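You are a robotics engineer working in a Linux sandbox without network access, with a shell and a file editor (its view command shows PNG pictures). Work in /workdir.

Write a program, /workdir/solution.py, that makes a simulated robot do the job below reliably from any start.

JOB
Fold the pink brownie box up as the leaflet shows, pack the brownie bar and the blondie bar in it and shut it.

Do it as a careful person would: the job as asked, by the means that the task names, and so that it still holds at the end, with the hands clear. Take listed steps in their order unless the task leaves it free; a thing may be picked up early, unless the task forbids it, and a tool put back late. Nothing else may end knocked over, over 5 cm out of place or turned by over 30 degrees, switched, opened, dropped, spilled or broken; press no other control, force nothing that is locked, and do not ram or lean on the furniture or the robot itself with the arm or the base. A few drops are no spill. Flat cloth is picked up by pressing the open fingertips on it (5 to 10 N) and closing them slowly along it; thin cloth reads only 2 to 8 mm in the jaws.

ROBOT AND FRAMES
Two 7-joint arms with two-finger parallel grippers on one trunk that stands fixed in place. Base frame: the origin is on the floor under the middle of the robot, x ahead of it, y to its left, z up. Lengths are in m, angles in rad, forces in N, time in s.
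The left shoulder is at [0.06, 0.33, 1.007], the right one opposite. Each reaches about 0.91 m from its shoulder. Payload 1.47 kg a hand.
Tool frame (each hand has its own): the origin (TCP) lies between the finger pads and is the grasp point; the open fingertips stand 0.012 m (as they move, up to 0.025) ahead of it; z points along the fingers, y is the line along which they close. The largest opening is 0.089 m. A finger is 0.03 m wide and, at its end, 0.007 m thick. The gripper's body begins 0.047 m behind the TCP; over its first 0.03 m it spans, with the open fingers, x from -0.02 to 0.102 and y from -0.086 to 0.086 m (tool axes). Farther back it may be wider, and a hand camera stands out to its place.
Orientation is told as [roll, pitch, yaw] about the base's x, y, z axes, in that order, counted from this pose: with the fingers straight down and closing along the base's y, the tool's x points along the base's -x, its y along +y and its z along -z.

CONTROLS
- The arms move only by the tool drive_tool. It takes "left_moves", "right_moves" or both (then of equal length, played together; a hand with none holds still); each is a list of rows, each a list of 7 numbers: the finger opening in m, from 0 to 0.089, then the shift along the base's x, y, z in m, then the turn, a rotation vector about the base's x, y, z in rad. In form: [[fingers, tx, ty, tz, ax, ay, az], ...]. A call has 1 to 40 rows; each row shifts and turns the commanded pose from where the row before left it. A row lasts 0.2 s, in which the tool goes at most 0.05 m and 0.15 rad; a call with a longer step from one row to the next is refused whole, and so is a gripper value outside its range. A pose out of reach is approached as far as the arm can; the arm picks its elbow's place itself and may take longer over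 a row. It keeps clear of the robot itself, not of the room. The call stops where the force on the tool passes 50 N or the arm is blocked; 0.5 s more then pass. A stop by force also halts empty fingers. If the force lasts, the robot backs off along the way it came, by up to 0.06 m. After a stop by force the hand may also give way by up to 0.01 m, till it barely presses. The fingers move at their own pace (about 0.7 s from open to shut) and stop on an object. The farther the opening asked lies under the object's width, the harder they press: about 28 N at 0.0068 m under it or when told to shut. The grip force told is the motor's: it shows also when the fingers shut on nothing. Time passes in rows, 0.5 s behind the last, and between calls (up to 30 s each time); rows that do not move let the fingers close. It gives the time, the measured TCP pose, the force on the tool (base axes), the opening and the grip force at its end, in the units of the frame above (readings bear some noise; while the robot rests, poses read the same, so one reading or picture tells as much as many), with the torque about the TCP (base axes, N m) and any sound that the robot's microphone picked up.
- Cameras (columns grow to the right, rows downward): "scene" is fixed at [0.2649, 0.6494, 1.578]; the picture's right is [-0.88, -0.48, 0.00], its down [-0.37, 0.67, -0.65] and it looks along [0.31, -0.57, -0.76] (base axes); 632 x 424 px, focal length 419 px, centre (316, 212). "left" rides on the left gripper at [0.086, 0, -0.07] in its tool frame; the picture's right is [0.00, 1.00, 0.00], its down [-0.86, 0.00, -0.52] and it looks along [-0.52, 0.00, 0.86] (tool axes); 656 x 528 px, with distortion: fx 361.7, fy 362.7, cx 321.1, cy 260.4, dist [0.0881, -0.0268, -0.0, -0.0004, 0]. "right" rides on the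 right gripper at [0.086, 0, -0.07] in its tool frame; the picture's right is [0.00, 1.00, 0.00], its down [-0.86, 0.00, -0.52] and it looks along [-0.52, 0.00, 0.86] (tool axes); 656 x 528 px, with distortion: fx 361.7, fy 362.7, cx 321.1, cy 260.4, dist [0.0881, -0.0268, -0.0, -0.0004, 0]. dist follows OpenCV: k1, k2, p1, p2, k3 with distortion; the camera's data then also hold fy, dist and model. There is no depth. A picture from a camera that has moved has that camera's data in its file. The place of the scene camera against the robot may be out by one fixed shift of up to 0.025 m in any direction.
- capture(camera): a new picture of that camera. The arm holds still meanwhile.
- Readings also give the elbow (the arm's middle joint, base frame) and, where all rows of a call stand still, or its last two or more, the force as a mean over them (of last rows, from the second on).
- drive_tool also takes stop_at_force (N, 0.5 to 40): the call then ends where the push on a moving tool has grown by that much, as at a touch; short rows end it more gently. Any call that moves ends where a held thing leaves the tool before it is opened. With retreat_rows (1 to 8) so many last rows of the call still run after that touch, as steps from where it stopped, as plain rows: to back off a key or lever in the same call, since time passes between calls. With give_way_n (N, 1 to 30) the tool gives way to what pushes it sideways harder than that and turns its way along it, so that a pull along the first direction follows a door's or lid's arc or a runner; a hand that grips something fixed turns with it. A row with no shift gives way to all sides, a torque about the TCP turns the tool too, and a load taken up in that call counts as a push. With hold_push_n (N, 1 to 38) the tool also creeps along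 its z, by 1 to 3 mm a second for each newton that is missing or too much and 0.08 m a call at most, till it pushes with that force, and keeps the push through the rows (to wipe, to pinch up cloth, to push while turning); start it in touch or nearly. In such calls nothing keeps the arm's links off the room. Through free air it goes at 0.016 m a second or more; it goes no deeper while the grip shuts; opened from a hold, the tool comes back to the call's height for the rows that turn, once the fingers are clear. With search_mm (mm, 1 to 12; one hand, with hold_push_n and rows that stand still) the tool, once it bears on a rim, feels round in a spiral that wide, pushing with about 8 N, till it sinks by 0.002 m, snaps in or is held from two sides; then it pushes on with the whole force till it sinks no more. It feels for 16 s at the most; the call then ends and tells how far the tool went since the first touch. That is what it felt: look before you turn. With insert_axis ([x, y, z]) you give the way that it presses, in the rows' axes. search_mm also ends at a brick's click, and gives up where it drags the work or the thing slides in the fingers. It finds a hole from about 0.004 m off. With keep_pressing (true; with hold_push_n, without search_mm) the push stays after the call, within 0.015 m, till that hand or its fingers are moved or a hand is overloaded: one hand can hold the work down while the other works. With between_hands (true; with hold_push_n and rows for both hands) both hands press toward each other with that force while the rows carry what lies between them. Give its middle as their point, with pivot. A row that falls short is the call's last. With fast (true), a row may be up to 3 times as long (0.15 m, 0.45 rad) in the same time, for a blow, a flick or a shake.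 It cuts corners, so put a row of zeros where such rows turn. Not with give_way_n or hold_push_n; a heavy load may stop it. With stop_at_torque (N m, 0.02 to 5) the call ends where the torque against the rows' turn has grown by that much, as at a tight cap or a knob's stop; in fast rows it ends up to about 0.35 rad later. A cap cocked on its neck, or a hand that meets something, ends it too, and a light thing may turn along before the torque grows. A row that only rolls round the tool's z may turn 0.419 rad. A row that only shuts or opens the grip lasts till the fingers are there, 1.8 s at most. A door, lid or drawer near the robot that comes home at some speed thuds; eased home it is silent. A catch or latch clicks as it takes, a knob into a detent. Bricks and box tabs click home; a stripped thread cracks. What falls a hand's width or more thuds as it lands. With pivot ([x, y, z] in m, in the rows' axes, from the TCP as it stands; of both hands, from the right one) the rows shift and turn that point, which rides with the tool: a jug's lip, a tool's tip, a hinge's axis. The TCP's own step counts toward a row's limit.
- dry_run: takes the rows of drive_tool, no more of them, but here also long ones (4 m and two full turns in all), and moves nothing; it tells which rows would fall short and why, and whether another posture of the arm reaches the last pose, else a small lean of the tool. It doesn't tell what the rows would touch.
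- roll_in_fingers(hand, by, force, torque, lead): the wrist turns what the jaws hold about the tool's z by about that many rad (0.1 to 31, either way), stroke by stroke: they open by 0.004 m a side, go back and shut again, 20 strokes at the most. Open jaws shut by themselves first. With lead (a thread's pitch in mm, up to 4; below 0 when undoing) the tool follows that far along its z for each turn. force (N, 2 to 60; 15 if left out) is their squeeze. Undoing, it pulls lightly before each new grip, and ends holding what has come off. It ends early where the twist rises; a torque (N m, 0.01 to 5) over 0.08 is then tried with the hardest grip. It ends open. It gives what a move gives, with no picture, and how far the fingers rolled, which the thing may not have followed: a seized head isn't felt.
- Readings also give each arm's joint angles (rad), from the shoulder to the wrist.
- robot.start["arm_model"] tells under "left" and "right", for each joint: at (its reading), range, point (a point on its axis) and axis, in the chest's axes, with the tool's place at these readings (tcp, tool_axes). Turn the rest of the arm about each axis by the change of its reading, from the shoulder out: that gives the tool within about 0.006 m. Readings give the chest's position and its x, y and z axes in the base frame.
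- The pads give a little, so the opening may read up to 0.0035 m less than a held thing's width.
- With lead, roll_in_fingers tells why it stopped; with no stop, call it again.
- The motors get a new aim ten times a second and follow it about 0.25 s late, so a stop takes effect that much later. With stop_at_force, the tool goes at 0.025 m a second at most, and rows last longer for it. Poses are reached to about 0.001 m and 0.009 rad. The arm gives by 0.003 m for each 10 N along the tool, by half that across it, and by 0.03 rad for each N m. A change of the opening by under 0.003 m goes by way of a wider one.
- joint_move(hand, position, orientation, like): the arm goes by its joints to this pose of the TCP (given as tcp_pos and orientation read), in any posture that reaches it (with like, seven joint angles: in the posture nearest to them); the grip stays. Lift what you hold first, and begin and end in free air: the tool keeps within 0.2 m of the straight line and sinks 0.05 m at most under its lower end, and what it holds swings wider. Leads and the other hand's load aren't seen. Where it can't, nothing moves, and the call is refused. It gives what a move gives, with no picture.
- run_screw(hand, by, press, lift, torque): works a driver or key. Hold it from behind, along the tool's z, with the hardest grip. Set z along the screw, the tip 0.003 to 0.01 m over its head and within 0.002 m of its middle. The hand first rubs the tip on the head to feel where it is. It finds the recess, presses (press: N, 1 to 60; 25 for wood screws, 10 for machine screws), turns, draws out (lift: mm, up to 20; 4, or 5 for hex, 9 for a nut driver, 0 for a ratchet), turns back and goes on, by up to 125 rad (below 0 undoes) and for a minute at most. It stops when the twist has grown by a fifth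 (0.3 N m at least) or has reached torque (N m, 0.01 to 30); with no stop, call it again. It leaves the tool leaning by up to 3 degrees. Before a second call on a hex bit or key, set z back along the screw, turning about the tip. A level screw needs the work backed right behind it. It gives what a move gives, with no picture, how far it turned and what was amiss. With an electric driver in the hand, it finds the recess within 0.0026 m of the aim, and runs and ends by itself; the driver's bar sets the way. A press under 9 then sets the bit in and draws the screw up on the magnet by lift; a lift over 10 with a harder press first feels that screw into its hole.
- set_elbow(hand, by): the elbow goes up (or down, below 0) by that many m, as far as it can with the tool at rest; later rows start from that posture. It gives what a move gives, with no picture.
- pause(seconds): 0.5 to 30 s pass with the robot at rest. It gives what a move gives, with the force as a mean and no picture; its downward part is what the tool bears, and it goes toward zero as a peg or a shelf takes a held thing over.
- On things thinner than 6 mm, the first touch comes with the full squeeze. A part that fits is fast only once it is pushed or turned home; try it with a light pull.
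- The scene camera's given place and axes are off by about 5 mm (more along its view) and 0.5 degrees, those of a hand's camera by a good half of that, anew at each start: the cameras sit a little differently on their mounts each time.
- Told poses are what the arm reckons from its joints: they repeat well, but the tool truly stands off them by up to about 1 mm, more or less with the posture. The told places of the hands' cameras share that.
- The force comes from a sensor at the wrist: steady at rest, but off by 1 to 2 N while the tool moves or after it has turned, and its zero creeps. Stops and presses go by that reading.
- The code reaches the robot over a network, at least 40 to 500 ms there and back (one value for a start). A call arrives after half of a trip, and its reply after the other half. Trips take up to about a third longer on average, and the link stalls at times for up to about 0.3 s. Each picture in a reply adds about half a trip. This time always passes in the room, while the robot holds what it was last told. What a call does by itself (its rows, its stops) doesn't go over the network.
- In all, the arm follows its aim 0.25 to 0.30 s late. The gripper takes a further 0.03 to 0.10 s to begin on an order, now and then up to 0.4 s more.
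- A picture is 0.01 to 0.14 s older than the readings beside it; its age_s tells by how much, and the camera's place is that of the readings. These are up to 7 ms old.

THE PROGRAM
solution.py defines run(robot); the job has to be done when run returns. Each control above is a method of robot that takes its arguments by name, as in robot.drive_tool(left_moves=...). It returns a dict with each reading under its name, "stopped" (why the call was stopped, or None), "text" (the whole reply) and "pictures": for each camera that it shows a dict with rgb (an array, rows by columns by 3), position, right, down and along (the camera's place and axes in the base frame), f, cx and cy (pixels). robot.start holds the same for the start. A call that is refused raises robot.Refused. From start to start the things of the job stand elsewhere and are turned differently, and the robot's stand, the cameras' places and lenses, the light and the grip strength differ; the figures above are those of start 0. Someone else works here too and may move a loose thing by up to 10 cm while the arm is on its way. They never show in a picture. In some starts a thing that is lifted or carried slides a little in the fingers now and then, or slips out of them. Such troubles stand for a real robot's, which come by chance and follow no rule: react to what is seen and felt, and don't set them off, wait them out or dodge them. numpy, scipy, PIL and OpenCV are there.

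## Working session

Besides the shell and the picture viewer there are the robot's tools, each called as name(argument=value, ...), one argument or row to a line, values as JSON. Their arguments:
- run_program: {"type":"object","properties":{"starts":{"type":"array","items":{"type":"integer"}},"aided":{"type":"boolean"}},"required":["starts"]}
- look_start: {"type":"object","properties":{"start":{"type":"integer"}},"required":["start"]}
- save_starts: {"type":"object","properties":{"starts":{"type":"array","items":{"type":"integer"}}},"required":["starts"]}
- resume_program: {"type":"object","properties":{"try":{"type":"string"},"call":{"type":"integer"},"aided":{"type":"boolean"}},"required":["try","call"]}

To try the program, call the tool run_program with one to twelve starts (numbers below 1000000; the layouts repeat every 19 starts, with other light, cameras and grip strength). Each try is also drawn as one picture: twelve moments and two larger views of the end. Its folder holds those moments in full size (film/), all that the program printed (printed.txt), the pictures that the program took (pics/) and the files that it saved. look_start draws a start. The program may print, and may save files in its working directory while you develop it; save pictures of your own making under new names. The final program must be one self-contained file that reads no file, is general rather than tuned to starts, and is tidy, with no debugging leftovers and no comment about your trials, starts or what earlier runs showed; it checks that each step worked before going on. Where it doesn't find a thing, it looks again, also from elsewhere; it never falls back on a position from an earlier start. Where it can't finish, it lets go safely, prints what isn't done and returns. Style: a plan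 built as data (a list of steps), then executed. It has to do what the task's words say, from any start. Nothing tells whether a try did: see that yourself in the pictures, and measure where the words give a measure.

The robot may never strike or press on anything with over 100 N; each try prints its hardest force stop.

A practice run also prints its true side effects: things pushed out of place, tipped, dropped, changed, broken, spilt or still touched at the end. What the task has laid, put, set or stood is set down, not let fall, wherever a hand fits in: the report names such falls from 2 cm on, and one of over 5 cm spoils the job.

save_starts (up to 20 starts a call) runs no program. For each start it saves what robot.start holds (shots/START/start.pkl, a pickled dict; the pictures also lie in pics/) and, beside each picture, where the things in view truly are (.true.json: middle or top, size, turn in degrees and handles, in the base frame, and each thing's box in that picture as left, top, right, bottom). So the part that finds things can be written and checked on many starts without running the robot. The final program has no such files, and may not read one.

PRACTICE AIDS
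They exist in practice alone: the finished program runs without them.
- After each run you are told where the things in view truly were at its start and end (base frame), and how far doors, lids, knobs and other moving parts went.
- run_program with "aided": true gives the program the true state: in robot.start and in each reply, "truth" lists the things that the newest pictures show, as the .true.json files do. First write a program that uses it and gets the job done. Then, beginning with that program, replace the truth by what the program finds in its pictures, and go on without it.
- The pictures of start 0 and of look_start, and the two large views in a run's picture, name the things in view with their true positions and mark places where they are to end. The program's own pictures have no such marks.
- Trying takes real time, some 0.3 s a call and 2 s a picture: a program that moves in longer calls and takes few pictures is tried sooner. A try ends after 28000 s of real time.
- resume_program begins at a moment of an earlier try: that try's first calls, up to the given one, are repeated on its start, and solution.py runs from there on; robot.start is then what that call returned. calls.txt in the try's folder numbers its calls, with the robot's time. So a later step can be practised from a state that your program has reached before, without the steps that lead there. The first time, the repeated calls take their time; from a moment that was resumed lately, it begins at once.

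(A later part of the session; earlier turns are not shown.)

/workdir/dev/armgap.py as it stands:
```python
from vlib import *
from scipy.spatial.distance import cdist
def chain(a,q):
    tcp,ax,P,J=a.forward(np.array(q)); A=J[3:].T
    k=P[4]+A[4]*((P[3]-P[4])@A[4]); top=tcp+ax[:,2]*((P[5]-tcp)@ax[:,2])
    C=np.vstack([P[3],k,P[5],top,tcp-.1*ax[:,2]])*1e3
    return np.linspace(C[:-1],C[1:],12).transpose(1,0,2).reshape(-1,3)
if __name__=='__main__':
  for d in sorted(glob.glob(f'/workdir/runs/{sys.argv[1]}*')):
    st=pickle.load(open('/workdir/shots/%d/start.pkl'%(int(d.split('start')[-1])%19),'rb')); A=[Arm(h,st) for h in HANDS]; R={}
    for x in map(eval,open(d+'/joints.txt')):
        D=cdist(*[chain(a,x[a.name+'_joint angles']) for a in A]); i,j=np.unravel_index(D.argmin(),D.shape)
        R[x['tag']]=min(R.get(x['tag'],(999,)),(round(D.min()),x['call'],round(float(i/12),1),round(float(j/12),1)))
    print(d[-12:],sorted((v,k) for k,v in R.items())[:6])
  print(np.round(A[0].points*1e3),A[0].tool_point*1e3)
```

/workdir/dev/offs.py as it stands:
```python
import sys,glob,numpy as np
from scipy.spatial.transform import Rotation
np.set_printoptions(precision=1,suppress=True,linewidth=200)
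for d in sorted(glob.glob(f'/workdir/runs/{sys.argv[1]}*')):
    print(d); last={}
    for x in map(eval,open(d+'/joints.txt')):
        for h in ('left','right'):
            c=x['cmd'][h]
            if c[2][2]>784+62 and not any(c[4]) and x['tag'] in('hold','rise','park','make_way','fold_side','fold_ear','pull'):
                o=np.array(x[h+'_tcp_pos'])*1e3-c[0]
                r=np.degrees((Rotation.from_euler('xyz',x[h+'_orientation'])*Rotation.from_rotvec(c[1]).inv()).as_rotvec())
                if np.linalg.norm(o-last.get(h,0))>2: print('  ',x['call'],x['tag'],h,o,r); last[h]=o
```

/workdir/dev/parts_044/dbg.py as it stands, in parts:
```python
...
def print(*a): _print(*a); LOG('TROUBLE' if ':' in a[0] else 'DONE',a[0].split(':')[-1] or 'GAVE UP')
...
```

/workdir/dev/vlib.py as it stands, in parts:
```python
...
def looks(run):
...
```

```bash
cd /workdir; for s in 6 10; do echo == $s; awk '/^STEP 8/{p=1} p{print} /TROUBLE/{if(p)exit}' runs/044_start$s/log.txt | cut -c1-200; done
```

```text
== 6
STEP 8 fold the front wall up
215 #118 raise_front r[0.6 -175.4 89.2]g30 F[0 1 0]
217 #119 hold l[0 35.7 68.5]g0 F[-2 -2 1]
  SEE at[494.5 150.3 783.7]-5.4 ERR[-0.7 -1.4 -0.1]-0.1 {}  [(376, 383), (376, 383)]
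220 #123 hold l[0.2 34.8 5.9]g0 F[-7 -2 29]
222 #124 raise_front r[0.3 -175.3 7.9]g30 F[0 1 1] lF[-4 -3 26]
226 #125 stroke l[0.2 34.9 5.9]g0 F[-3 -2 26] r[0.3 -171.6 5.5]g30 F[1 1 -0]
229 #126 stroke l[0.3 35 5.8]g0 F[-5 -1 27] r[0.5 -139.5 60.9]g31 F[1 -2 0] FW=27 WT=14 IW=12
234 #127 stroke l[0.4 35.1 5.8]g0 F[-5 -1 26] r[0.1 -61.1 92.2]g30 F[1 -1 1] FW=87 WT=8 IW=6
236 #128 raise_front r[-0.2 -147.8 107.8]g30 F[1 0 0] lF[-3 -2 25] FW=44 WT=2 IW=1
  SEE at[494.7 149.9 783.7]-5.4 ERR[-0.9 -2.1 -0.1]-0.1 {'front wall': 46}  [(279, 300), (279, 300), (283, 304), (283, 304)]
STEP 9 roll the inner wall over and lock it
240 #132 lock_front l[0.4 82.9 62.4]g89 F[-2 -1 0]
243 #133 lock_front l[0.1 82.3 36.3]g79 F[-3 -1 12] LS=92 RS=92
  SEE at[494.4 150.2 783.7]-5.5 ERR[-1.  -1.8 -0.1]-0.2 {'near side': 89, 'far side': 91}  [(352, 390), (352, 390)]
248 #137 lock_front r[0.6 -114.6 80.9]g56 F[0 -1 -0] lF[-4 0 13] tilt2 FW=86 WT=5 IW=3 BW=2
250 #138 lock_front r[1.2 -58.9 47.7]g57 F[1 -1 3] lF[-3 -2 12] FW=91 WT=65 IW=13 BW=0
251 #139 lock_front r[1.5 -58.4 38.5]g50 F[-1 -2 6] lF[-3 -2 12] WT=69 IW=32
252 #140 lock_front r[2.1 -61.8 30.1]g42 F[-0 -2 7] lF[-3 -2 12] IW=55
255 #142 lock_front r[0.5 -66 20.9]g30 F[0 1 3] lF[-2 -2 5] RS=90 RFE=89 LBE=97 RBE=95 FW=86 WT=73 IW=72
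256 #143 lock_front r[0.2 -65.8 14.7]g37 F[-1 1 2] lF[-2 -2 4] WT=76
257 #144 lock_front r[-0 -69.6 8.7]g37 F[0 1 0] lF[-2 -2 4] LFE=90 LBE=95 RBE=93 WT=78
258 #145 lock_front r[-0.1 -71.1 9.2]g32 F[1 1 0] lF[-2 -1 4] WT=76 IW=82
260 #146 lock_front r[0.7 -73.1 12.5]g12 F[-0 -3 4] lF[-3 -1 6] tilt3 LBE=101 RBE=98 FW=90 WT=69 IW=111 BW=3
260 #147 lock_front r[0.6 -73.1 13]g11 F[1 2 3] lF[-2 -1 6] tilt3
262 #148 lock_front r[0.5 -76.5 13.2]g10 F[0 2 3] lF[-2 -2 5] tilt3 LBE=96 RBE=94
262 #149 lock_front r[-0 -79.4 8.4]g9 F[0 -0 -3] lF[-2 -1 5] LBE=90 RBE=88
263 #150 lock_front r[0.3 -78.1 6.5]g9 F[1 0 -2] lF[-2 -1 5] LBE=92 RBE=90 BW=1
264 #151 lock_front r[-0 -78.1 4.4]g9 F[2 2 4] lF[-2 -2 4]
265 #152 lock_front r[-0.2 -79.1 3.9]g11 F[-0 -2 6] lF[-2 -2 4]
266 #153 lock_front r[-0.2 -80.1 4.7]g13 F[-1 -3 8] lF[-2 -2 4]
268 #154 lock_front r[0.1 -77 8.6]g25 F[-0 3 -1] lF[-2 -2 5] RS=91 LBE=90 RBE=88 FW=89 WT=64 IW=101
269 #155 lock_front r[0.3 -76.9 59]g12 F[1 -2 -2] lF[-2 -0 5] tilt10 IW=111 BW=10
272 #156 lock_front r[-3.2 -80.1 32.3]g10 F[4 1 5] lF[-3 -2 5] RBE=86 WT=68 BW=0
276 #157 lock_front r[-45.6 -79.6 33.2]g9 F[3 2 4] lF[-3 -3 3] LBE=88 RBE=72 FW=90 WT=61 IW=118
280 #158 lock_front r[38.8 -80.8 33.4]g9 F[2 2 5] lF[-2 -3 3] LBE=74 RBE=80 WT=59 IW=120
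282 #159 lock_front l[3.4 81.6 92.2]g76 F[-2 -2 1] r[42.1 -75 81.3]g9 F[1 -0 -1] BW=-2
TROUBLE  the tabs did not click
== 10
STEP 8 fold the front wall up
222 #139 raise_front r[-1.7 -175.2 90.6]g30 F[-0 1 1]
224 #140 hold l[-0.3 36.3 68.9]g0 F[-1 2 -1]
  SEE at[501.7 149.  784. ]-3.5 ERR[ 0.5 -0.4  0.2]-0.2 {}  [(446, 502), (446, 502)]
227 #144 hold l[0.1 35.5 5.7]g0 F[-3 2 26]
228 #145 raise_front r[-0.5 -175.5 8.2]g30 F[-0 0 0] lF[-3 2 27]
232 #146 stroke l[0.2 35.4 5.7]g0 F[-2 2 25] r[-0.5 -171.3 5.7]g30 F[-0 0 0]
236 #147 stroke l[0.3 35.5 5.7]g0 F[-2 4 23] r[-0.5 -138.2 61.7]g30 F[-1 -2 -0] FW=31 WT=11 IW=10
240 #148 stroke l[0.3 35.5 5.7]g0 F[-2 4 24] r[-0.9 -60.7 92.7]g30 F[-1 -1 -0] FW=89 WT=7 IW=6
242 #149 raise_front r[-0.8 -147.3 109.2]g30 F[-1 0 0] lF[-2 4 23] FW=45 WT=1 IW=1
  SEE at[501.5 149.4 784. ]-3.5 ERR[ 0.1 -0.   0.2]-0.3 {'front wall': 46}  [(311, 369), (314, 370), (311, 369), (311, 369)]
STEP 9 roll the inner wall over and lock it
246 #153 lock_front l[0.6 82.4 62.5]g89 F[-1 2 -1]
248 #154 lock_front l[-0.7 82.3 35.8]g80 F[-2 2 10] LS=92 RS=92
  SEE at[501.  150.3 784. ]-3.6 ERR[-0.2  0.8  0.2]-0.3 {'near side': 93, 'far side': 91}  [(415, 438), (415, 438)]
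253 #158 lock_front r[-0.8 -115.1 81.2]g56 F[-1 -1 0] lF[-2 3 10] tilt2 FW=88 WT=4 IW=3 BW=2
256 #159 lock_front r[0.1 -59.1 46.7]g57 F[-1 -1 3] lF[-2 1 9] FW=91 WT=64 IW=13 BW=0
257 #160 lock_front r[1.1 -59.5 38.8]g50 F[-2 -5 8] lF[-1 3 9] LBE=92 WT=69 IW=29
258 #161 lock_front r[1.4 -63.3 30.3]g40 F[-1 -6 8] lF[-1 3 9] RBE=95 IW=56
259 #162 lock_front r[1.2 -67.4 22]g30 F[1 -2 6] lF[-1 3 9] IW=74
260 #163 lock_front r[-0.9 -65.1 15.3]g38 F[-1 -1 3] lF[-1 3 10]
261 #164 lock_front r[-0.9 -68.4 9.2]g38 F[-0 1 2] lF[-1 3 9] IW=80
262 #165 lock_front r[-1.3 -70.8 7.9]g33 F[0 3 0] lF[-1 3 9] IW=86
264 #166 lock_front r[0.8 -76.7 10.5]g13 F[-2 -7 4] lF[-0 4 9] tilt2 RFE=90 LBE=97 RBE=99 WT=64 IW=115 BW=2
265 #167 lock_front r[0.5 -76.2 11.3]g12 F[-1 -2 3] lF[-1 4 9] tilt2
266 #168 lock_front r[-0.6 -75.9 12.6]g10 F[-1 2 3] lF[-1 3 9] tilt3
267 #169 lock_front r[-0.7 -78.9 7.9]g9 F[-1 1 -1] lF[-1 2 9] LBE=94 RBE=96
268 #170 lock_front r[-0.7 -78.5 6.4]g9 F[-1 -2 -0] lF[-0 1 9]
268 #171 lock_front r[-0.9 -78.2 5.4]g9 F[-1 -1 8] lF[-0 1 8] BW=0
269 #172 lock_front r[-0.7 -79.4 5.3]g11 F[-1 -4 10] lF[0 1 8]
271 #173 lock_front r[-0.6 -80.5 4.1]g14 F[-2 -3 10] lF[-0 2 8]
272 #174 lock_front r[-0.8 -77.1 8]g24 F[-1 3 -0] lF[-0 2 9] WT=58 IW=109
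274 #175 lock_front r[0.1 -77.6 59.8]g9 F[-1 -4 1] lF[-1 3 8] tilt6 LBE=92 RBE=94 WT=42 IW=127 BW=6
277 #176 lock_front r[-1 -79.4 43.4]g9 F[1 -3 21] lF[-0 2 7] WT=49 IW=125 BW=0
281 #178 lock_front r[-41 -76 55.6]g9 F[1 0 0] lF[-1 2 2] tilt4 LBE=90 RBE=90 WT=42 IW=127 BW=4
285 #179 lock_front r[42.9 -75.7 55.5]g8 F[-0 0 0] lF[0 1 1] tilt3 LBE=85 RBE=88 WT=32 IW=131
287 #180 lock_front l[0 81.1 85.5]g76 F[-1 2 -1] r[47.9 -69.5 107.7]g8 F[-0 0 -0] tilt10 WT=23 IW=135 BW=1
TROUBLE  the tabs did not click
```

```bash
cd /workdir; for s in 15 1 2 3; do echo == $s; awk '/^STEP 9/{p=1} /^STEP 10/{exit} p{print} /TROUBLE/{if(p)exit}' runs/044_start$s/log.txt | sed 's/lock_front //' | tail -n +5| cut -c1-170; done
```

```text
== 15
215 #125 r[0.3 -115.6 80.4]g56 F[0 -1 -0] lF[-4 -1 4] tilt2 FW=87 WT=4 IW=3 BW=2
217 #126 r[0.6 -60 46.4]g57 F[0 -1 3] lF[-4 -3 3] FW=90 WT=65 IW=13 BW=0
218 #127 r[1.1 -59.6 38.4]g50 F[-0 -3 6] lF[-4 -3 4] WT=69 IW=31
219 #128 r[1.5 -62 30.4]g40 F[-1 -2 8] lF[-3 -2 4] LBE=94 RBE=94 IW=55
220 #129 r[0.5 -66.5 20.6]g30 F[0 2 3] lF[-4 -3 4] WT=74 IW=71
221 #130 r[-0.4 -66.2 14.7]g37 F[-0 1 2] lF[-4 -2 4]
222 #131 r[0.1 -69.9 9]g37 F[-0 2 0] lF[-4 -2 4] IW=78
223 #132 r[0.3 -71.5 7.6]g33 F[0 3 -1] lF[-4 -2 4] IW=84
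224 #133 r[1.4 -74.5 9.8]g12 F[-0 -3 2] lF[-3 -1 4] tilt2 LBE=100 RBE=100 WT=68 IW=112 BW=2
225 #134 r[1 -74.4 10.9]g12 F[1 3 1] lF[-4 -1 4] tilt2
226 #135 r[0.1 -75.6 12.5]g10 F[1 6 2] lF[-4 -2 4] tilt3
227 #136 r[-0.3 -79.3 7]g9 F[1 5 -3] lF[-3 -4 4] RFE=90 LBE=93 RBE=92 WT=66 IW=114
228 #137 r[0.1 -79.5 5.3]g9 F[-1 -2 -1] lF[-3 -4 2] BW=0
229 #138 r[0.2 -79.4 4.4]g9 F[-1 0 6] lF[-3 -4 3]
230 #139 r[0.3 -80.1 4.2]g11 F[-1 -2 8] lF[-3 -3 2]
230 #140 r[0.3 -81.5 3.4]g14 F[-2 -4 9] lF[-3 -3 2]
232 #141 r[-0.2 -78 8]g24 F[-0 2 -1] lF[-3 -2 3] WT=63 IW=106
234 #142 r[0.4 -77.9 58.6]g10 F[-0 -3 -0] lF[-3 -1 2] tilt6 LBE=90 RBE=90 WT=38 IW=129 BW=6
237 #143 r[0.2 -80.3 41.4]g9 F[1 -3 18] lF[-3 -3 1] WT=47 IW=126 BW=0
242 #145 r[-36.1 -76.8 59.2]g10 F[-2 1 -1] lF[-1 -4 -4] tilt6 RBE=86 BW=6
246 #146 r[47.3 -75.3 60.4]g9 F[-3 1 -1] lF[1 -4 -6] tilt6 LBE=86 WT=42
247 #147 l[-0.6 82.1 85.4]g77 F[2 -1 -8] r[49.4 -70 111.6]g10 F[-5 -2 -1] tilt8 BW=1
TROUBLE  the tabs did not click
== 1
244 #127 r[0.2 -115.5 80.6]g56 F[-0 -1 -1] lF[-3 -1 10] tilt2 FW=88 WT=4 IW=3 BW=2
247 #128 r[0.6 -59.4 46.6]g57 F[1 -1 4] lF[-2 -3 9] FW=91 WT=65 IW=13 BW=0
248 #129 r[0.6 -59.7 39.4]g51 F[-1 -5 8] lF[-2 -3 9] WT=69 IW=30
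249 #130 r[0.8 -62.8 31.4]g43 F[-2 -4 9] lF[-2 -2 9] IW=56
252 #132 r[1 -69.6 16.5]g30 F[-0 1 2] lF[-2 -2 3] LFE=90 FW=88 WT=94
253 #133 r[0.3 -68.6 11.8]g37 F[0 1 0] lF[-2 -2 3]
254 #134 r[1.3 -71.2 7.2]g37 F[-0 1 2] lF[-2 -2 3]
255 #135 r[0.9 -73 6.8]g32 F[-1 2 2] lF[-2 -2 3] WT=92 IW=66
257 #136 r[1.8 -75.7 8.4]g14 F[-0 -1 3] lF[-1 -2 3] LBE=97 RBE=96 FW=90 WT=69 IW=111
258 #137 r[0.7 -76.1 10]g13 F[-0 3 3] lF[-2 -2 3]
259 #138 r[1 -79.5 9.6]g12 F[0 3 2] lF[-1 -2 3] LBE=92 RBE=91
261 #139 r[0.5 -80.6 6.8]g9 F[-0 0 -1] lF[-2 -2 3] LBE=89 RBE=88
262 #140 r[0.6 -80.5 6.4]g9 F[-1 -2 4] lF[-2 -2 3]
263 #141 r[0.7 -80.4 6.4]g9 F[-1 -2 12] lF[-1 -2 3]
264 #142 r[0.8 -81 5.9]g11 F[-2 -3 13] lF[-2 -2 3] WT=77 IW=103
265 #143 r[1.1 -81.9 5]g14 F[-1 -3 12] lF[-1 -2 3] WT=80 IW=100 heard: click, click
267 #144 r[0.9 -79.8 6.2]g24 F[-0 -1 -0] lF[-2 -2 3]
269 #145 r[1.1 -77.4 58.2]g0 F[-0 -0 -0] lF[-2 -2 3]
272 #146 r[0.4 -76.1 50.8]g0 F[-2 -0 33] lF[-1 -2 3] WT=94 IW=87
275 #147 l[3.2 81.9 91.2]g77 F[-1 -2 -1] r[0.5 -77.9 79.1]g0 F[-0 -0 -0]
  SEE at[488.2 145.  784.3]-9.1 ERR[-0.3  0.8  0.5]-0.4 {'front wall': 86, 'wall top': 105, 'inner wall': 90}  [(495, 528), (496, 527), (479, 510), (479, 511)]
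== 2
218 #133 r[0.6 -115.3 80.1]g56 F[0 -0 0] lF[-2 2 6] tilt2 RBE=93 FW=88 WT=4 IW=3 BW=2
220 #134 r[1.6 -59.5 46.6]g57 F[1 0 4] lF[-2 1 6] LBE=95 FW=91 WT=64 IW=13 BW=0
222 #135 r[1.9 -59.6 39.1]g50 F[-2 -4 9] lF[-1 1 5] WT=69 IW=30
224 #137 r[0.7 -64.1 23.3]g41 F[1 1 3] lF[-0 1 1] RS=90 WT=90 IW=40
226 #138 r[-0.2 -68.2 17.7]g30 F[1 2 3] lF[-0 1 1] LFE=90 FW=88 WT=97 IW=50
226 #139 r[-1.5 -66.9 11.9]g37 F[-2 1 3] lF[-0 1 0] RBE=94
227 #140 r[-0.3 -71.1 6.6]g38 F[-1 1 2] lF[-1 1 1] RBE=93 IW=53
228 #141 r[-0.2 -72.2 6.2]g32 F[-0 2 1] lF[-0 0 1] FW=90 IW=60
229 #142 r[0.9 -75.6 9]g15 F[-1 -2 4] lF[-0 1 0] LBE=98 RBE=97 WT=68 IW=109
231 #143 r[0.1 -75.6 9.4]g13 F[-0 2 3] lF[-0 1 2]
232 #144 r[0 -78.3 9.5]g12 F[0 3 3] lF[0 1 1] LBE=94 RBE=94
233 #145 r[-0.1 -79.9 6.9]g9 F[-1 -2 0] lF[-1 2 1] LBE=89 RBE=89
234 #146 r[0.8 -79.4 6.5]g9 F[-2 -2 5] lF[-0 2 1]
234 #147 r[0.7 -79.3 6.4]g9 F[-1 -2 13] lF[-0 2 1]
235 #148 r[0.7 -80 5.9]g11 F[-3 -5 16] lF[-0 2 1] WT=77 IW=103
236 #149 r[0.8 -81.1 4.8]g14 F[-2 -5 14] lF[0 2 1] WT=80 IW=101 heard: click, click
238 #150 r[0 -79.2 6.1]g24 F[-1 0 1] lF[-0 1 2]
239 #151 r[-0.1 -76.4 58.4]g0 F[-0 -0 0] lF[-0 1 2]
242 #152 r[0.1 -75.1 50]g0 F[-0 1 31] lF[0 1 1] WT=94 IW=87
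244 #153 l[1.9 82.2 90.8]g77 F[-0 1 -3] r[-0.2 -76.3 79.3]g0 F[-1 0 1]
  SEE at[488.2 147.9 783.7]-6.8 ERR[-0.6 -0.  -0.1]0.6 {'front wall': 89, 'wall top': 77, 'inner wall': 117}  [(529, 548), (531, 549), (557, 576), (557, 579)]
== 3
260 #139 r[-0.4 -114.2 80.9]g56 F[-0 -1 0] lF[-1 1 7] tilt3 LBE=94 RBE=96 FW=87 WT=4 IW=3 BW=2
263 #140 r[-0.1 -59.2 46.7]g58 F[-0 -1 4] lF[-1 0 7] LBE=97 RBE=99 FW=90 WT=66 IW=12 BW=0
264 #141 r[0.1 -57.2 38]g50 F[1 0 5] lF[-1 -0 7] WT=70 IW=32
265 #142 r[-0.3 -61.1 27.5]g42 F[0 0 4] lF[-1 0 7] WT=90 IW=38
267 #143 r[-0.2 -66.9 19.7]g30 F[1 2 4] lF[-1 -0 8] RFE=90 FW=88 WT=98 IW=49
268 #144 r[-0.7 -66.6 14.2]g37 F[-0 2 2] lF[-1 -0 8]
269 #145 r[-0.3 -70.2 9.4]g37 F[0 1 2] lF[-1 -1 8] IW=58
271 #146 r[-0.6 -71 8.6]g40 F[0 3 -1] lF[-2 0 8] LBE=94 RBE=96 IW=55
272 #147 r[0.4 -74.7 11.5]g20 F[-1 -4 5] lF[-1 1 7] tilt2 RFE=92 FW=91 WT=72 IW=97 BW=2
273 #148 r[0.4 -75.7 12]g12 F[1 -0 3] lF[-1 1 7] tilt2 RFE=90 LBE=99 RBE=101 WT=70 IW=110
274 #149 r[-1 -76.7 11.9]g11 F[1 4 2] lF[-1 -0 7] tilt2 RBE=99
275 #150 r[-1 -79.1 7.8]g9 F[1 2 -2] lF[-2 0 7] LBE=92 RBE=94
276 #151 r[0 -79.2 6.2]g9 F[-0 -2 0] lF[-1 -0 6] BW=0
277 #152 r[-0.1 -79.1 6.1]g9 F[1 -1 9] lF[-2 -0 6]
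278 #153 r[-0 -79.9 5.1]g12 F[2 -1 10] lF[-1 -0 6] WT=77 IW=104
280 #154 r[-0.3 -81 4.5]g14 F[1 -2 9] lF[-1 -0 6]
281 #155 r[0.4 -77.9 7.5]g24 F[0 0 0] lF[-1 1 7] IW=101
283 #156 r[-0.2 -75.9 59.3]g0 F[0 0 0] lF[-1 0 7]
286 #157 r[-0.8 -74.5 50]g0 F[0 1 28] lF[-1 0 6] WT=94 IW=86 heard: click, click
289 #159 l[-2.1 82.2 82.6]g77 F[-2 0 1] r[1 -76 80.1]g0 F[0 0 0] IW=85
  SEE at[487.4 146.9 783.6]-9.4 ERR[ 0.1 -0.3 -0.2]0.0 {'front wall': 87, 'wall top': 92, 'inner wall': 90}  [(464, 481), (465, 482), (398, 482), (396, 481)]
```

```bash
cd /workdir/dev
cat mk.py; sed -i "s/^np.set_printoptions/Frame=lambda **k:k; array=np.array\nnp.set_printoptions/" offs.py armgap.py; python3 offs.py 044 | cut -c1-100 | head -70
```

```text
# usage: mk.py main.py [try call]  -> solution.py (debug build; with resume state)
import sys,glob,pickle,re
s=''.join(open(f).read() for f in sorted(glob.glob('/workdir/dev/parts/p[0-8]*.py')))+open('/workdir/dev/parts/dbg.py').read()
R=None
if len(sys.argv)>2:
    d=glob.glob(f'/workdir/runs/{sys.argv[2]}*')[0]
    R=[x for x in map(eval,open(d+'/joints.txt')) if x['call']==int(sys.argv[3])][-1]
    R={k:R[k] for k in('cmd','job','call')}
    R['arm_model']=pickle.load(open('/workdir/shots/%d/start.pkl'%(int(d.split('start')[-1])%19),'rb'))['arm_model']
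open('/workdir/solution.py','w').write(s+f'RESUME={R!r}\n'+open(sys.argv[1]).read())
/workdir/runs/044_start1
   151 pull left [ 2.8 -0.   4.9] [-0.4 -0.4 -0. ]
   197 hold left [1.5 0.1 3.4] [ 0.1 -0.5 -0.3]
   256 rise left [ 0.2 -1.1  1.7] [ 0.1 -0.3 -0.2]
   353 park left [ 0.4  0.1 -0.4] [ 0.2 -0.2 -0.1]
/workdir/runs/044_start10
   183 rise right [ 6.4  5.9 25.2] [ 0.1 -0.2 -0.6]
   185 park right [ 5.4  5.5 23.2] [ 0.   0.  -0.7]
   206 rise right [ 5.6  5.4 21.1] [-0.  -0.1 -0.6]
   226 rise right [ 4.4  4.4 17.7] [-0.1 -0.1 -0.4]
   261 rise left [ 7.3 -1.8 10.3] [-0.8 -1.4  0. ]
   261 rise right [ 0.1 -0.2 -0. ] [ 0.1 -0.   0.3]
   275 rise left [ 5.4 -1.1  8.3] [-0.5 -1.1 -0.1]
/workdir/runs/044_start11
   161 pull left [ 3.4 -0.5  4.6] [-0.4 -0.6  0.2]
   232 rise left [ 1.5 -0.4  2.6] [-0.3 -0.6  0.1]
   372 rise left [ 0.1  0.5 -0.1] [ 0.3 -0.3 -0.2]
/workdir/runs/044_start12
   49 fold_side left [ 1.3 -1.8 -0.4] [-0.  -0.1  0.1]
   74 fold_ear left [-0.3 -0.4 -0.7] [ 0.1 -0.2  0. ]
   141 rise left [ 4.5 -1.8  9. ] [-0.2 -0.5  0.2]
   159 make_way left [ 3.5 -1.3  6.7] [-0.2 -0.4  0.4]
   219 rise left [ 1.8 -2.6  5.8] [ 0.1 -0.2  0.1]
/workdir/runs/044_start15
   150 rise right [ 9.   4.4 28.8] [-0.2 -0.2 -1.7]
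   151 park right [ 8.4  3.7 26.6] [ 0.1 -0.4 -1.7]
   183 rise right [ 0.2  0.2 -0.9] [ 0.2 -0.1  0.1]
   230 rise left [0.9 0.6 2.3] [-0.2 -0.4  0.2]
   278 rise left [-0.1  0.2  0.2] [-0.  -0.1  0.3]
/workdir/runs/044_start16
   153 rise left [ 2.2 -0.1  4.2] [-0.4 -0.2 -0.1]
   241 hold right [ 1.  -0.1  2.4] [ 0.  -0.1  0. ]
   266 rise right [-0.4  0.5 -0.5] [-0.1 -0.1 -0.1]
   273 make_way left [ 1.5 -1.6  3.1] [-0.3 -0.2  0. ]
   300 rise left [0. 0. 0.] [ 0. -0. -0.]
/workdir/runs/044_start2
   157 pull left [ 2.6 -0.2  4.1] [-0.4 -0.1 -0.2]
   228 rise left [0.9 0.2 2.6] [-0.  -0.2 -0.1]
   380 rise left [-0.4 -0.1 -0.6] [-0.1 -0.3 -0.1]
/workdir/runs/044_start3
   236 hold right [-0.1  1.5  1.4] [-0.3  0.   0. ]
   314 park right [-0.1 -0.5 -0. ] [0.2 0.1 0.1]
/workdir/runs/044_start4
   161 pull left [3.1 1.6 3.8] [-0.4 -0.7 -0.3]
   233 rise left [0.8 1.4 2.1] [-0.3 -0.4 -0.3]
   318 hold right [ 2.1 -0.7  1.3] [-0.1  0.  -0.1]
   336 hold right [-0.2 -0.4  0.8] [ 0.3 -0.2 -0.1]
   412 rise left [-0.2 -0.4  0.2] [-0.2  0.1 -0. ]
/workdir/runs/044_start5
   151 pull left [2.8 0.2 2.8] [-0.5 -0.4  0.1]
   163 hold right [0.2 0.8 2.2] [0.2 0.1 0.1]
   188 rise right [ 0.6 -0.6  0.3] [0.1 0.1 0. ]
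   215 hold right [-0.9  1.  -1.2] [ 0.2  0.2 -0. ]
   251 hold right [0.  0.6 0.6] [-0.  -0.3 -0.1]
   260 rise left [ 0.2 -0.7 -0.2] [-0.  -0.2  0.1]
   260 rise right [-0.1 -1.  -1.3] [-0.1  0.  -0. ]
   261 park right [ 0.7 -0.3  1.1] [ 0.3 -0.3 -0. ]
   267 pull right [-0.5  1.2  0. ] [-0.3  0.3  0.1]
/workdir/runs/044_start6
   84 fold_ear left [-0.4 -0.6 -2.1] [ 0.1  0.2 -0. ]
   162 rise left [ 2.8 -0.2  5.7] [-0.3 -0.7  0.1]
/workdir/runs/044_start8
   141 rise left [1.9 0.1 4. ] [-0.2 -0.2 -0.1]
   194 make_way left [0.8 0.3 1.7] [-0.1 -0.3 -0.2]
   372 rise left [-1.   0.  -0.9] [ 0.  -0.1 -0.1]
```

```bash
cd /workdir; for s in 6 ; do echo == $s; awk '/^STEP 9/{p=1} /TROUBLE/{if(p)n++} n>=1{print} n==2{exit}' runs/044_start$s/log.txt | sed 's/lock_front //' | cut -c1-190 | head -22; done;  for s in 10 ; do echo == $s; awk '/^STEP 9/{p=1} /TROUBLE/{if(p)n++} n>=1{print} n==2{exit}' runs/044_start$s/log.txt | sed 's/lock_front //' | cut -c1-190 | head -30; done
```

```text
== 6
TROUBLE  the tabs did not click
283 #160 let_go l[3.5 81.5 92]g76 F[-2 -2 1]
285 #161 let_go r[42.4 -76 80.9]g25 F[0 0 -0] LS=80 RS=80 LFE=87 RFE=87 FW=52 WT=40 IW=70
286 #162 rise l[3.2 81.7 115.5]g76 F[-2 -2 1] r[42.4 -75.8 110.6]g25 F[1 -0 0]
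287 #163 park r[-20.9 -130.3 169.1]g60 F[-0 1 1]
291 #165 park l[2.8 169.9 230.5]g60 F[-2 -2 0]
  SEE at[536.4 143.6 783.7]-5.5 ERR[-1.1 -1.4 -0.1]-0.2 {'front wall': 54, 'wall top': 41, 'inner wall': 47}  [(69, 496), (406, 495), (62, 461), (490, 505), (122, 492), (452, 464), (117, 492
300 #170 drag l[2.3 153.9 104.8]g0 F[-2 -2 0] r[0.2 -30 100.6]g0 F[0 0 0]
  SEE at[536.4 144.3 783.7]-5.5 ERR[-1.1 -0.6 -0.1]-0.2 {}  [(422, 454), (422, 454)]
304 #174 drag l[0.4 154.7 2.5]g0 F[-4 -2 8] r[0.8 -28 6.5]g0 F[0 2 16] LS=90 RS=89 LFE=95 RFE=95 FW=50 WT=42 IW=81 BW=-0
306 #175 drag l[-47.3 155.6 2.6]g0 F[0 -2 5] r[-53.7 -29.7 5.5]g0 F[5 0 15] LFE=96 RFE=97
308 #176 rise l[-5.8 154.8 115.1]g0 F[-2 -2 1] r[-9.3 -30.6 110.3]g0 F[0 0 0] LS=79 RS=79 LFE=93 RFE=92 IW=71
  SEE at[483.3 145.4 783.7]-9.8 ERR[-1.  -0.4 -0.1]-0.1 {}  [(455, 498), (454, 498)]
311 #180 l[2.5 81.4 68.7]g89 F[-2 -2 1]
313 #181 l[1.6 81.2 40.5]g80 F[-2 -2 8] LS=92 RS=92
  SEE at[483.2 145.4 783.7]-9.7 ERR[-1.2 -0.4 -0.1]-0.1 {'near side': 92, 'far side': 91}  [(430, 464), (430, 464)]
319 #185 r[3.4 -62.7 51.8]g57 F[0 -3 6] lF[-2 -2 4] LFE=92 LBE=96 RBE=104 WT=58 IW=65
321 #186 r[2.5 -62.2 47.2]g57 F[1 -2 4] lF[-2 -1 6] FW=53 WT=55 IW=67
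323 #187 r[1.8 -59.6 41.5]g52 F[-2 -4 11] lF[-2 -1 5] FW=60
324 #188 r[1.5 -57.9 35.6]g44 F[1 4 12] lF[-2 -2 6] FW=57 WT=50 IW=71
325 #189 r[0.9 -61.1 30.1]g34 F[0 5 13] lF[-2 -2 6] LBE=94 RBE=101 FW=49 WT=47 IW=76
327 #190 r[1.2 -66.8 17.9]g41 F[1 -1 5] lF[-2 -2 6] LFE=90 LBE=99 RBE=106 FW=44
== 10
TROUBLE  the tabs did not click
288 #181 let_go l[1.2 81.3 86.6]g76 F[-1 2 -1] tilt10
289 #182 let_go r[48.2 -69.5 107.4]g24 F[-0 0 0] LS=79 RS=78 LFE=87 RFE=87 FW=52 WT=29 IW=79
290 #183 rise l[0.3 80.7 109.8]g76 F[-1 2 -2] r[48.1 -69.7 135.2]g24 F[-0 0 1]
292 #184 park r[-14.8 -124.2 194.9]g60 F[-0 0 0]
294 #185 park l[-0 169.7 224.7]g60 F[-1 1 -1]
  SEE at[552.3 154.  784. ]-4.6 ERR[-0.1  0.   0.2]-0.1 {'front wall': 51, 'wall top': 44, 'inner wall': 44}  [(40, 570), (436, 620), (60, 595), (567, 621), (101, 623), (497, 604), (104, 627
302 #190 drag l[0.3 155.4 99.6]g0 F[-1 2 -1] r[5.2 -24.4 123.1]g0 F[-1 0 0]
  SEE at[552.  154.5 784. ]-4.8 ERR[-0.4  0.4  0.2]-0.3 {}  [(474, 541), (474, 541)]
305 #194 drag l[0.4 154.8 2.2]g0 F[-1 2 12] r[2.5 -26.1 15.4]g0 F[-1 0 0]
308 #195 drag l[-60.3 143.4 2.1]g0 F[4 2 10] r[-73.5 -37.4 15.7]g0 F[-1 0 2] WT=32
310 #196 rise l[-10.5 152.6 109.3]g0 F[-1 2 -2] r[-7.7 -26.9 132]g0 F[-0 0 -0]
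  SEE at[505.4 147.8 784. ]-3.2 ERR[0.2 0.2 0.2]-0.3 {}  [(505, 556), (506, 557)]
312 #200 drag l[0.4 155 100.3]g0 F[-1 2 -1] r[6.9 -25.1 121.6]g0 F[-0 -0 0]
  SEE at[505.  148.2 784. ]-3.3 ERR[-0.2  0.5  0.2]-0.5 {}  [(454, 520), (454, 520)]
316 #204 drag l[0.1 155.1 2.3]g0 F[-3 2 11] r[3 -26.1 14.6]g0 F[-1 -0 2]
317 #205 drag l[-0.4 154.6 2.2]g0 F[3 2 8] r[-18.8 -25.6 14.7]g0 F[0 0 2] LFE=90 RFE=90
319 #206 rise l[-0.4 154.4 110.4]g0 F[-1 2 -1] r[1.4 -24 131.1]g0 F[-1 0 1]
  SEE at[502.9 148.1 784. ]-3.5 ERR[-1.   0.6  0.2]-0.7 {}  [(520, 564), (512, 560)]
322 #210 drag l[0.2 154.8 100.3]g0 F[-1 2 -1] r[3.4 -23.9 121.7]g0 F[-1 0 0]
  SEE at[503.2 148.1 784. ]-3.4 ERR[-0.6  0.7  0.2]-0.7 {}  [(469, 523), (469, 523)]
326 #214 drag l[0.4 155 2.1]g0 F[-4 2 11] r[2.1 -26.4 13.7]g0 F[-1 1 3]
327 #215 drag l[0.1 154.8 2.1]g0 F[-0 1 10] r[-15.8 -26.7 14.3]g0 F[3 0 3] LFE=92 RFE=93
329 #216 rise l[0 154.6 110.2]g0 F[-1 2 -1] r[1.1 -24.4 129.5]g0 F[-0 0 0] LFE=90 WT=33
  SEE at[500.7 148.2 784. ]-4.1 ERR[-0.3  0.6  0.2]-0.5 {}  [(505, 556), (503, 554)]
332 #220 drag l[1.1 154.1 99.9]g0 F[-0 2 -1] r[3.9 -24.4 118.6]g0 F[-0 -0 0]
  SEE at[500.6 148.3 784. ]-4.1 ERR[-0.5  0.6  0.2]-0.5 {}  [(474, 528), (474, 528)]
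335 #224 drag l[0.5 154.3 2]g0 F[-2 2 11] r[2.1 -26.2 13.8]g0 F[-1 0 4] RFE=92
336 #225 drag l[0.3 154.2 2]g0 F[-0 1 10] r[-14.1 -26.4 13.4]g0 F[1 1 4] LFE=93 RFE=95 FW=54
339 #226 rise l[0.4 154.6 109.8]g0 F[-1 2 -1] r[1.3 -25 127.7]g0 F[-0 0 0] LFE=91 RFE=92 FW=52
```

```bash
cd /workdir; grep -n -B5 -A6 "TROUBLE.*50" runs/044_start5/log.txt | cut -c1-260; grep -n -B7 -A8 "TROUBLE.*not in the fingers" runs/044_start1/log.txt | cut -c1-200; grep -n "BAR" runs/044_start16/log.txt; tail -3 runs/044_start16/log.txt | cut -c1-200
```

```text
182-524 #251 hold r[0.1 10.6 75.6]g0 F[-1 1 -0]
183-  SEE at[489.4 101.7 783.6]-2.4 ERR[-2.3  0.5 -0.2]-0.3 {}  [(492, 501), (492, 501)]
184-529 #255 hold r[0.3 10.2 3.6]g0 F[-4 -2 25]
185-533 #256 raise_back l[-85.1 195.6 17.6]g48 F[1 -2 -0] rF[-3 -1 24]
186-535 #257 raise_back l[-70.2 196.9 21.4]g3 F[1 -0 -0] LW=89 stopped in row 3 (right hand): the force on the tool passed its limit at 50 N (the readings are from after the stop); the commanded pose is now the me
187:TROUBLE  the force on the tool passed its limit at 50 N (the readings are from after the stop); the commanded pose is now the measured one
188-536 #258 let_go l[-70.6 196.4 20.8]g19 F[-0 -1 -1] LW=62
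189-538 #259 let_go r[1.2 10.2 5.4]g0 F[-1 0 2] BW=2
190-540 #260 rise l[-69.9 196.4 109.8]g19 F[1 -2 -0] r[0.2 9.6 108.7]g0 F[-2 1 -0] BW=-0 LW=47
191-542 #261 park r[-19.2 -130.2 171.1]g60 F[-0 -0 1]
192-544 #262 park l[-0.7 170.1 225.4]g60 F[1 -2 -0]
193-  SEE at[493.2 100.4 783.6]-6.3 ERR[-2.5  0.3 -0.2]-0.3 {'back wall': 0, 'lid': 0}  [(635, 649), (636, 650), (640, 654), (638, 652), (632, 647), (634, 649), (633, 648), (636, 651)]
244-624 #337 raise_back l[0.3 275.4 42.5]g0 F[-1 -2 -1] rF[0 2 22] BW=41 LID=6
245-  SEE at[490.6 102.5 784.3]-2.1 ERR[-0.4 -1.1  0.5]0.1 {'back wall': 41, 'lid': 7}  [(257, 293), (257, 293), (258, 293), (119, 305)]
246-STEP 15 pack the brownie bar
247-632 #341 pick_up r[107.7 -255.2 81]g70 F[-1 -0 0]
248-  BAR brownie True [ 591.2 -155.5  800.3] -89 ERR[1.2 2.5 0.3]-0 tilt0
249-636 #345 pick_up r[111 -253.4 12.5]g70 F[-1 -1 -0]
250-638 #346 pick_up r[110.6 -253.7 12.2]g36 F[-1 -0 -1]
251:TROUBLE  the bar is not in the fingers
252-639 #348 let_go l[-1.5 276.8 41.4]g0 F[-1 -2 -1]
253-641 #349 let_go r[110.6 -254.3 13.1]g39 F[0 1 2]
254-642 #350 rise l[-1.3 276.8 110.3]g0 F[-1 -2 -1] r[109.3 -254.3 109.2]g39 F[-1 -0 -1]
255-646 #351 park r[-18.9 -130.2 171]g60 F[-0 -0 0] heard: thud
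256-650 #353 park l[0.5 170.2 224.6]g60 F[-1 -2 -1]
257-  SEE at[491.  103.3 784.3]-2.3 ERR[0.3 0.4 0.5]-0.0 {}  [(563, 583), (563, 583)]
258-654 #358 packed r[0.4 -40 130.5]g89 F[-0 -0 0]
259-  BAR brownie False [491.  103.3 797.1] -89 ERR[-98.  261.3  -2.9]-2 tilt0
12:  BAR brownie True [ 475.  -169.3  800. ] -88 ERR[ 3.  -0.3  0. ]0 tilt0
13:  BAR blondie True [ 563.3 -166.9  800. ] -88 ERR[ 1.3 -0.9  0. ]0 tilt0
465 #298 let_go l[-101.5 233.7 24.1]g30 F[0 -0 0] rF[-1 -0 26]
467 #299 let_go r[35.2 190.2 4.9]g0 F[-1 0 1]
470 #300 rise l[-101.3 233.6 278.3]g30 F[-0 -0 -0] r[33.8 188.1 260.1]g0 F[-0 0 -0] right hand out of reach, approached as far as the arm can: row 9 (row 9: the arm is stretched; short by 0.012 m and 
```

```bash
cd /workdir; cat > dev/jl.py <<'E'
import numpy as np,glob
Frame=lambda **k:k; array=np.array; inf=np.inf
def load(run): return [eval(l) for l in open(glob.glob(f'/workdir/runs/{run}')[0]+'/joints.txt')]
E
cd dev; python3 -c "
from jl import *
for s in (1,2,3,4,5,8,11):
    print(s,' '.join(f\"{x['tag'][:2]}{x['right_gripper_width']*1e3:.1f}/{x['right_gripper_force']:.1f}\" for x in load(f'044_start{s}') if x['tag'] in('pick_up','put_in','set_down','let_go','rise','park') and abs(x['cmd']['right'][3]-38)<.1))
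"; grep -n "^34[4-9]\|^35[01]" ../runs/044_start1/calls.txt | cut -c1-200; ls ../runs/044_start1; grep -h "stopped in" ../runs/044_start*/log.txt | sed 's/.*stopped in/stopped in/' | sort | uniq -c
```

```text
1 pi36.0/21.1 le38.8/3.2 le38.8/3.6 ri38.8/2.5 pi38.8/2.2 pu38.8/3.0 pu38.8/2.3 pu38.8/2.7 se38.8/3.0 se38.8/2.6 pi43.2/15.2 pu43.2/15.6 pu43.2/15.4 pu43.2/15.3 se43.2/16.1 se43.2/15.7
2 pi39.1/3.8 pu39.1/3.7 pu39.1/3.0 pu39.1/3.5 se39.1/3.6 se39.1/3.6 pi42.8/15.6 pu42.8/15.4 pu42.8/16.0 pu42.8/15.6 se42.8/15.2 se42.8/15.6
3 pi39.5/3.2 pu39.5/3.5 pu39.5/3.8 pu39.5/3.5 se39.5/3.2 se39.5/4.1 pi43.2/13.9 pu43.2/12.9 pu43.2/13.6 pu43.2/13.4 se43.2/13.6 se43.2/13.5
4 pi39.3/4.2 pu39.3/3.7 pu39.3/3.6 pu39.3/3.2 se39.3/4.2 se39.3/3.8 pi43.2/14.1 pu43.2/13.9 pu43.2/12.8 pu43.2/13.2 se43.2/13.8 se43.2/13.9
5 pi39.3/4.0 pu39.3/3.7 pu39.3/4.3 pu39.3/4.5 se39.3/4.0 se39.3/3.6 pi43.2/15.7 pu43.2/16.4 pu43.2/15.7 pu43.2/15.6 se43.2/15.2 se43.2/15.6
8 pi39.1/4.0 pu39.1/3.9 pu39.1/3.1 pu39.1/3.4 se39.1/3.1 se39.1/4.4 pi43.3/12.7 pu43.3/13.1 pu43.3/13.2 pu43.3/13.3 se43.3/13.4 se43.3/13.4
11 pi39.6/4.8 pu39.2/3.4 pu39.2/4.1 pu39.2/4.4 se39.2/4.1 se39.2/4.2 pi43.3/16.0 pu43.3/15.7 pu43.3/15.6 pu43.3/16.3 se43.3/15.7 se43.3/16.6
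344:344 633.5 s capture
345:345 635.5 s drive_tool
346:346 637.5 s drive_tool
347:347 638.4 s drive_tool
348:348 639.4 s drive_tool
349:349 640.6 s drive_tool
350:350 642.2 s drive_tool
351:351 645.6 s drive_tool
calls.txt
film
film.png
joints.txt
log.txt
looks.txt
pics
printed.txt
solution.py
      1 stopped in row 2 (right hand): the force on the tool passed its limit at 50 N (the readings are from after the stop); the commanded pose is now the me
      1 stopped in row 3 (right hand): the force on the tool passed its limit at 50 N (the readings are from after the stop); the commanded pose is now the me
```

```bash
cd /workdir/dev; python3 -c "
from jl import *
L=load('044_start1')
for x in L:
    if x['call'] in (341,345,346,348,349,350,351,353): print(x['call'],x['t'],x['right_gripper_width'],x['right_gripper_force'],x['stopped'],[(t['centre'],t.get('size'),t['tilt']) for t in x.get('truth',[]) if t['name']=='brownie bar'])
for r in ('039*','043_start7','043_start14'):
  print(r,' '.join(f\"{x['cmd']['right'][3]:.0f}:{x['right_gripper_width']*1e3:.1f}/{x['right_gripper_force']:.1f}\" for x in load(r) if 36<x['cmd']['right'][3]<42 and x['t']>250))
"; python3 -c "
import json
for t in json.load(open('/workdir/shots/1/pics/000_scene.true.json')):
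    if 'bar' in str(t)[:40]: print(t)" | cut -c1-400
```

```text
341 632.3 0.0704 0.1 None [([0.59, -0.158, 0.8], [0.1, 0.046, 0.02], 0)]
345 635.5 0.0704 0.2 None [([0.59, -0.158, 0.8], [0.1, 0.046, 0.02], 0)]
346 637.5 0.036 21.1 None [([0.591, -0.158, 0.8], [0.1, 0.046, 0.02], 0)]
348 639.4 0.0388 3.2 None [([0.591, -0.159, 0.8], [0.1, 0.046, 0.02], 0)]
349 640.6 0.0388 3.6 None [([0.591, -0.159, 0.8], [0.1, 0.046, 0.02], 0)]
350 642.2 0.0388 2.5 None [([0.59, -0.159, 0.896], [0.1, 0.046, 0.02], 0)]
351 645.6 0.0604 0.1 None [([0.589, -0.158, 0.8], [0.1, 0.046, 0.02], 0)]
353 649.5 0.0604 0.0 None [([0.589, -0.158, 0.8], [0.1, 0.046, 0.02], 0)]
039* 41:39.9/13.9 41:40.9/0.0 41:43.9/7.1 41:43.9/6.7
043_start7 38:39.6/3.2 38:39.6/3.2 38:43.2/14.0 38:43.2/14.0
043_start14 38:39.3/3.3 38:39.3/4.0 38:43.2/13.9 38:43.2/13.5
```

```bash
cd /workdir/dev; cat mont.py; ls ../runs/044_start2/pics | tail -60 | grep png | tr '\n' ' '; python3 -c "
from jl import *
for l in open('../runs/044_start2/looks.txt'):
    x=eval(l)
    if x['call']>300: print(x['call'],x['tag'],x['pics'])
"
```

```text
import sys
from PIL import Image
# usage: mont.py cols scale [r] files...
a=sys.argv[1:]; cols=int(a[0]); sc=float(a[1]); a=a[2:]
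rot=a[0]=='r'
if rot: a=a[1:]
ims=[Image.open(f).convert('RGB') for f in a]
ims=[(i.rotate(180) if rot else i).resize((int(i.width*sc),int(i.height*sc)),Image.LANCZOS) for i in ims]
w=max(i.width for i in ims); h=max(i.height for i in ims)
W=Image.new('RGB',(w*cols,h*((len(ims)+cols-1)//cols)))
for k,i in enumerate(ims): W.paste(i,((k%cols)*w,(k//cols)*h))
W.save('/workdir/m.png')
327_right.png 338_scene.png 339_left.png 340_right.png 342_scene.png 343_left.png 344_right.png 348_scene.png 349_left.png 350_right.png 357_right.png 359_scene.png 360_left.png 361_right.png 365_scene.png 366_left.png 367_right.png 374_right.png 377_scene.png 378_left.png 379_right.png 384_scene.png 385_left.png 386_right.png 391_scene.png 392_left.png 393_right.png 406_scene.png 407_left.png 408_right.png 303 see {'scene': 301, 'left': 302, 'right': 303}
307 see {'scene': 305, 'left': 306, 'right': 307}
319 see {'scene': 317, 'left': 318, 'right': 319}
323 pick_up {'scene': 321, 'left': 322, 'right': 323}
329 see {'scene': 327, 'left': 328, 'right': 329}
336 packed {'right': 336}
340 pick_up {'scene': 338, 'left': 339, 'right': 340}
346 see {'scene': 344, 'left': 345, 'right': 346}
353 packed {'right': 353}
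358 see {'scene': 356, 'left': 357, 'right': 358}
365 see {'scene': 363, 'left': 364, 'right': 365}
372 see {'scene': 370, 'left': 371, 'right': 372}
387 see {'scene': 385, 'left': 386, 'right': 387}
```

```bash
cd /workdir/dev; P=../runs/044_start2/pics; python3 mont.py 2 0.8 $P/344_right.png $P/350_right.png $P/367_right.png $P/374_right.png
```

```text
(no output)
```

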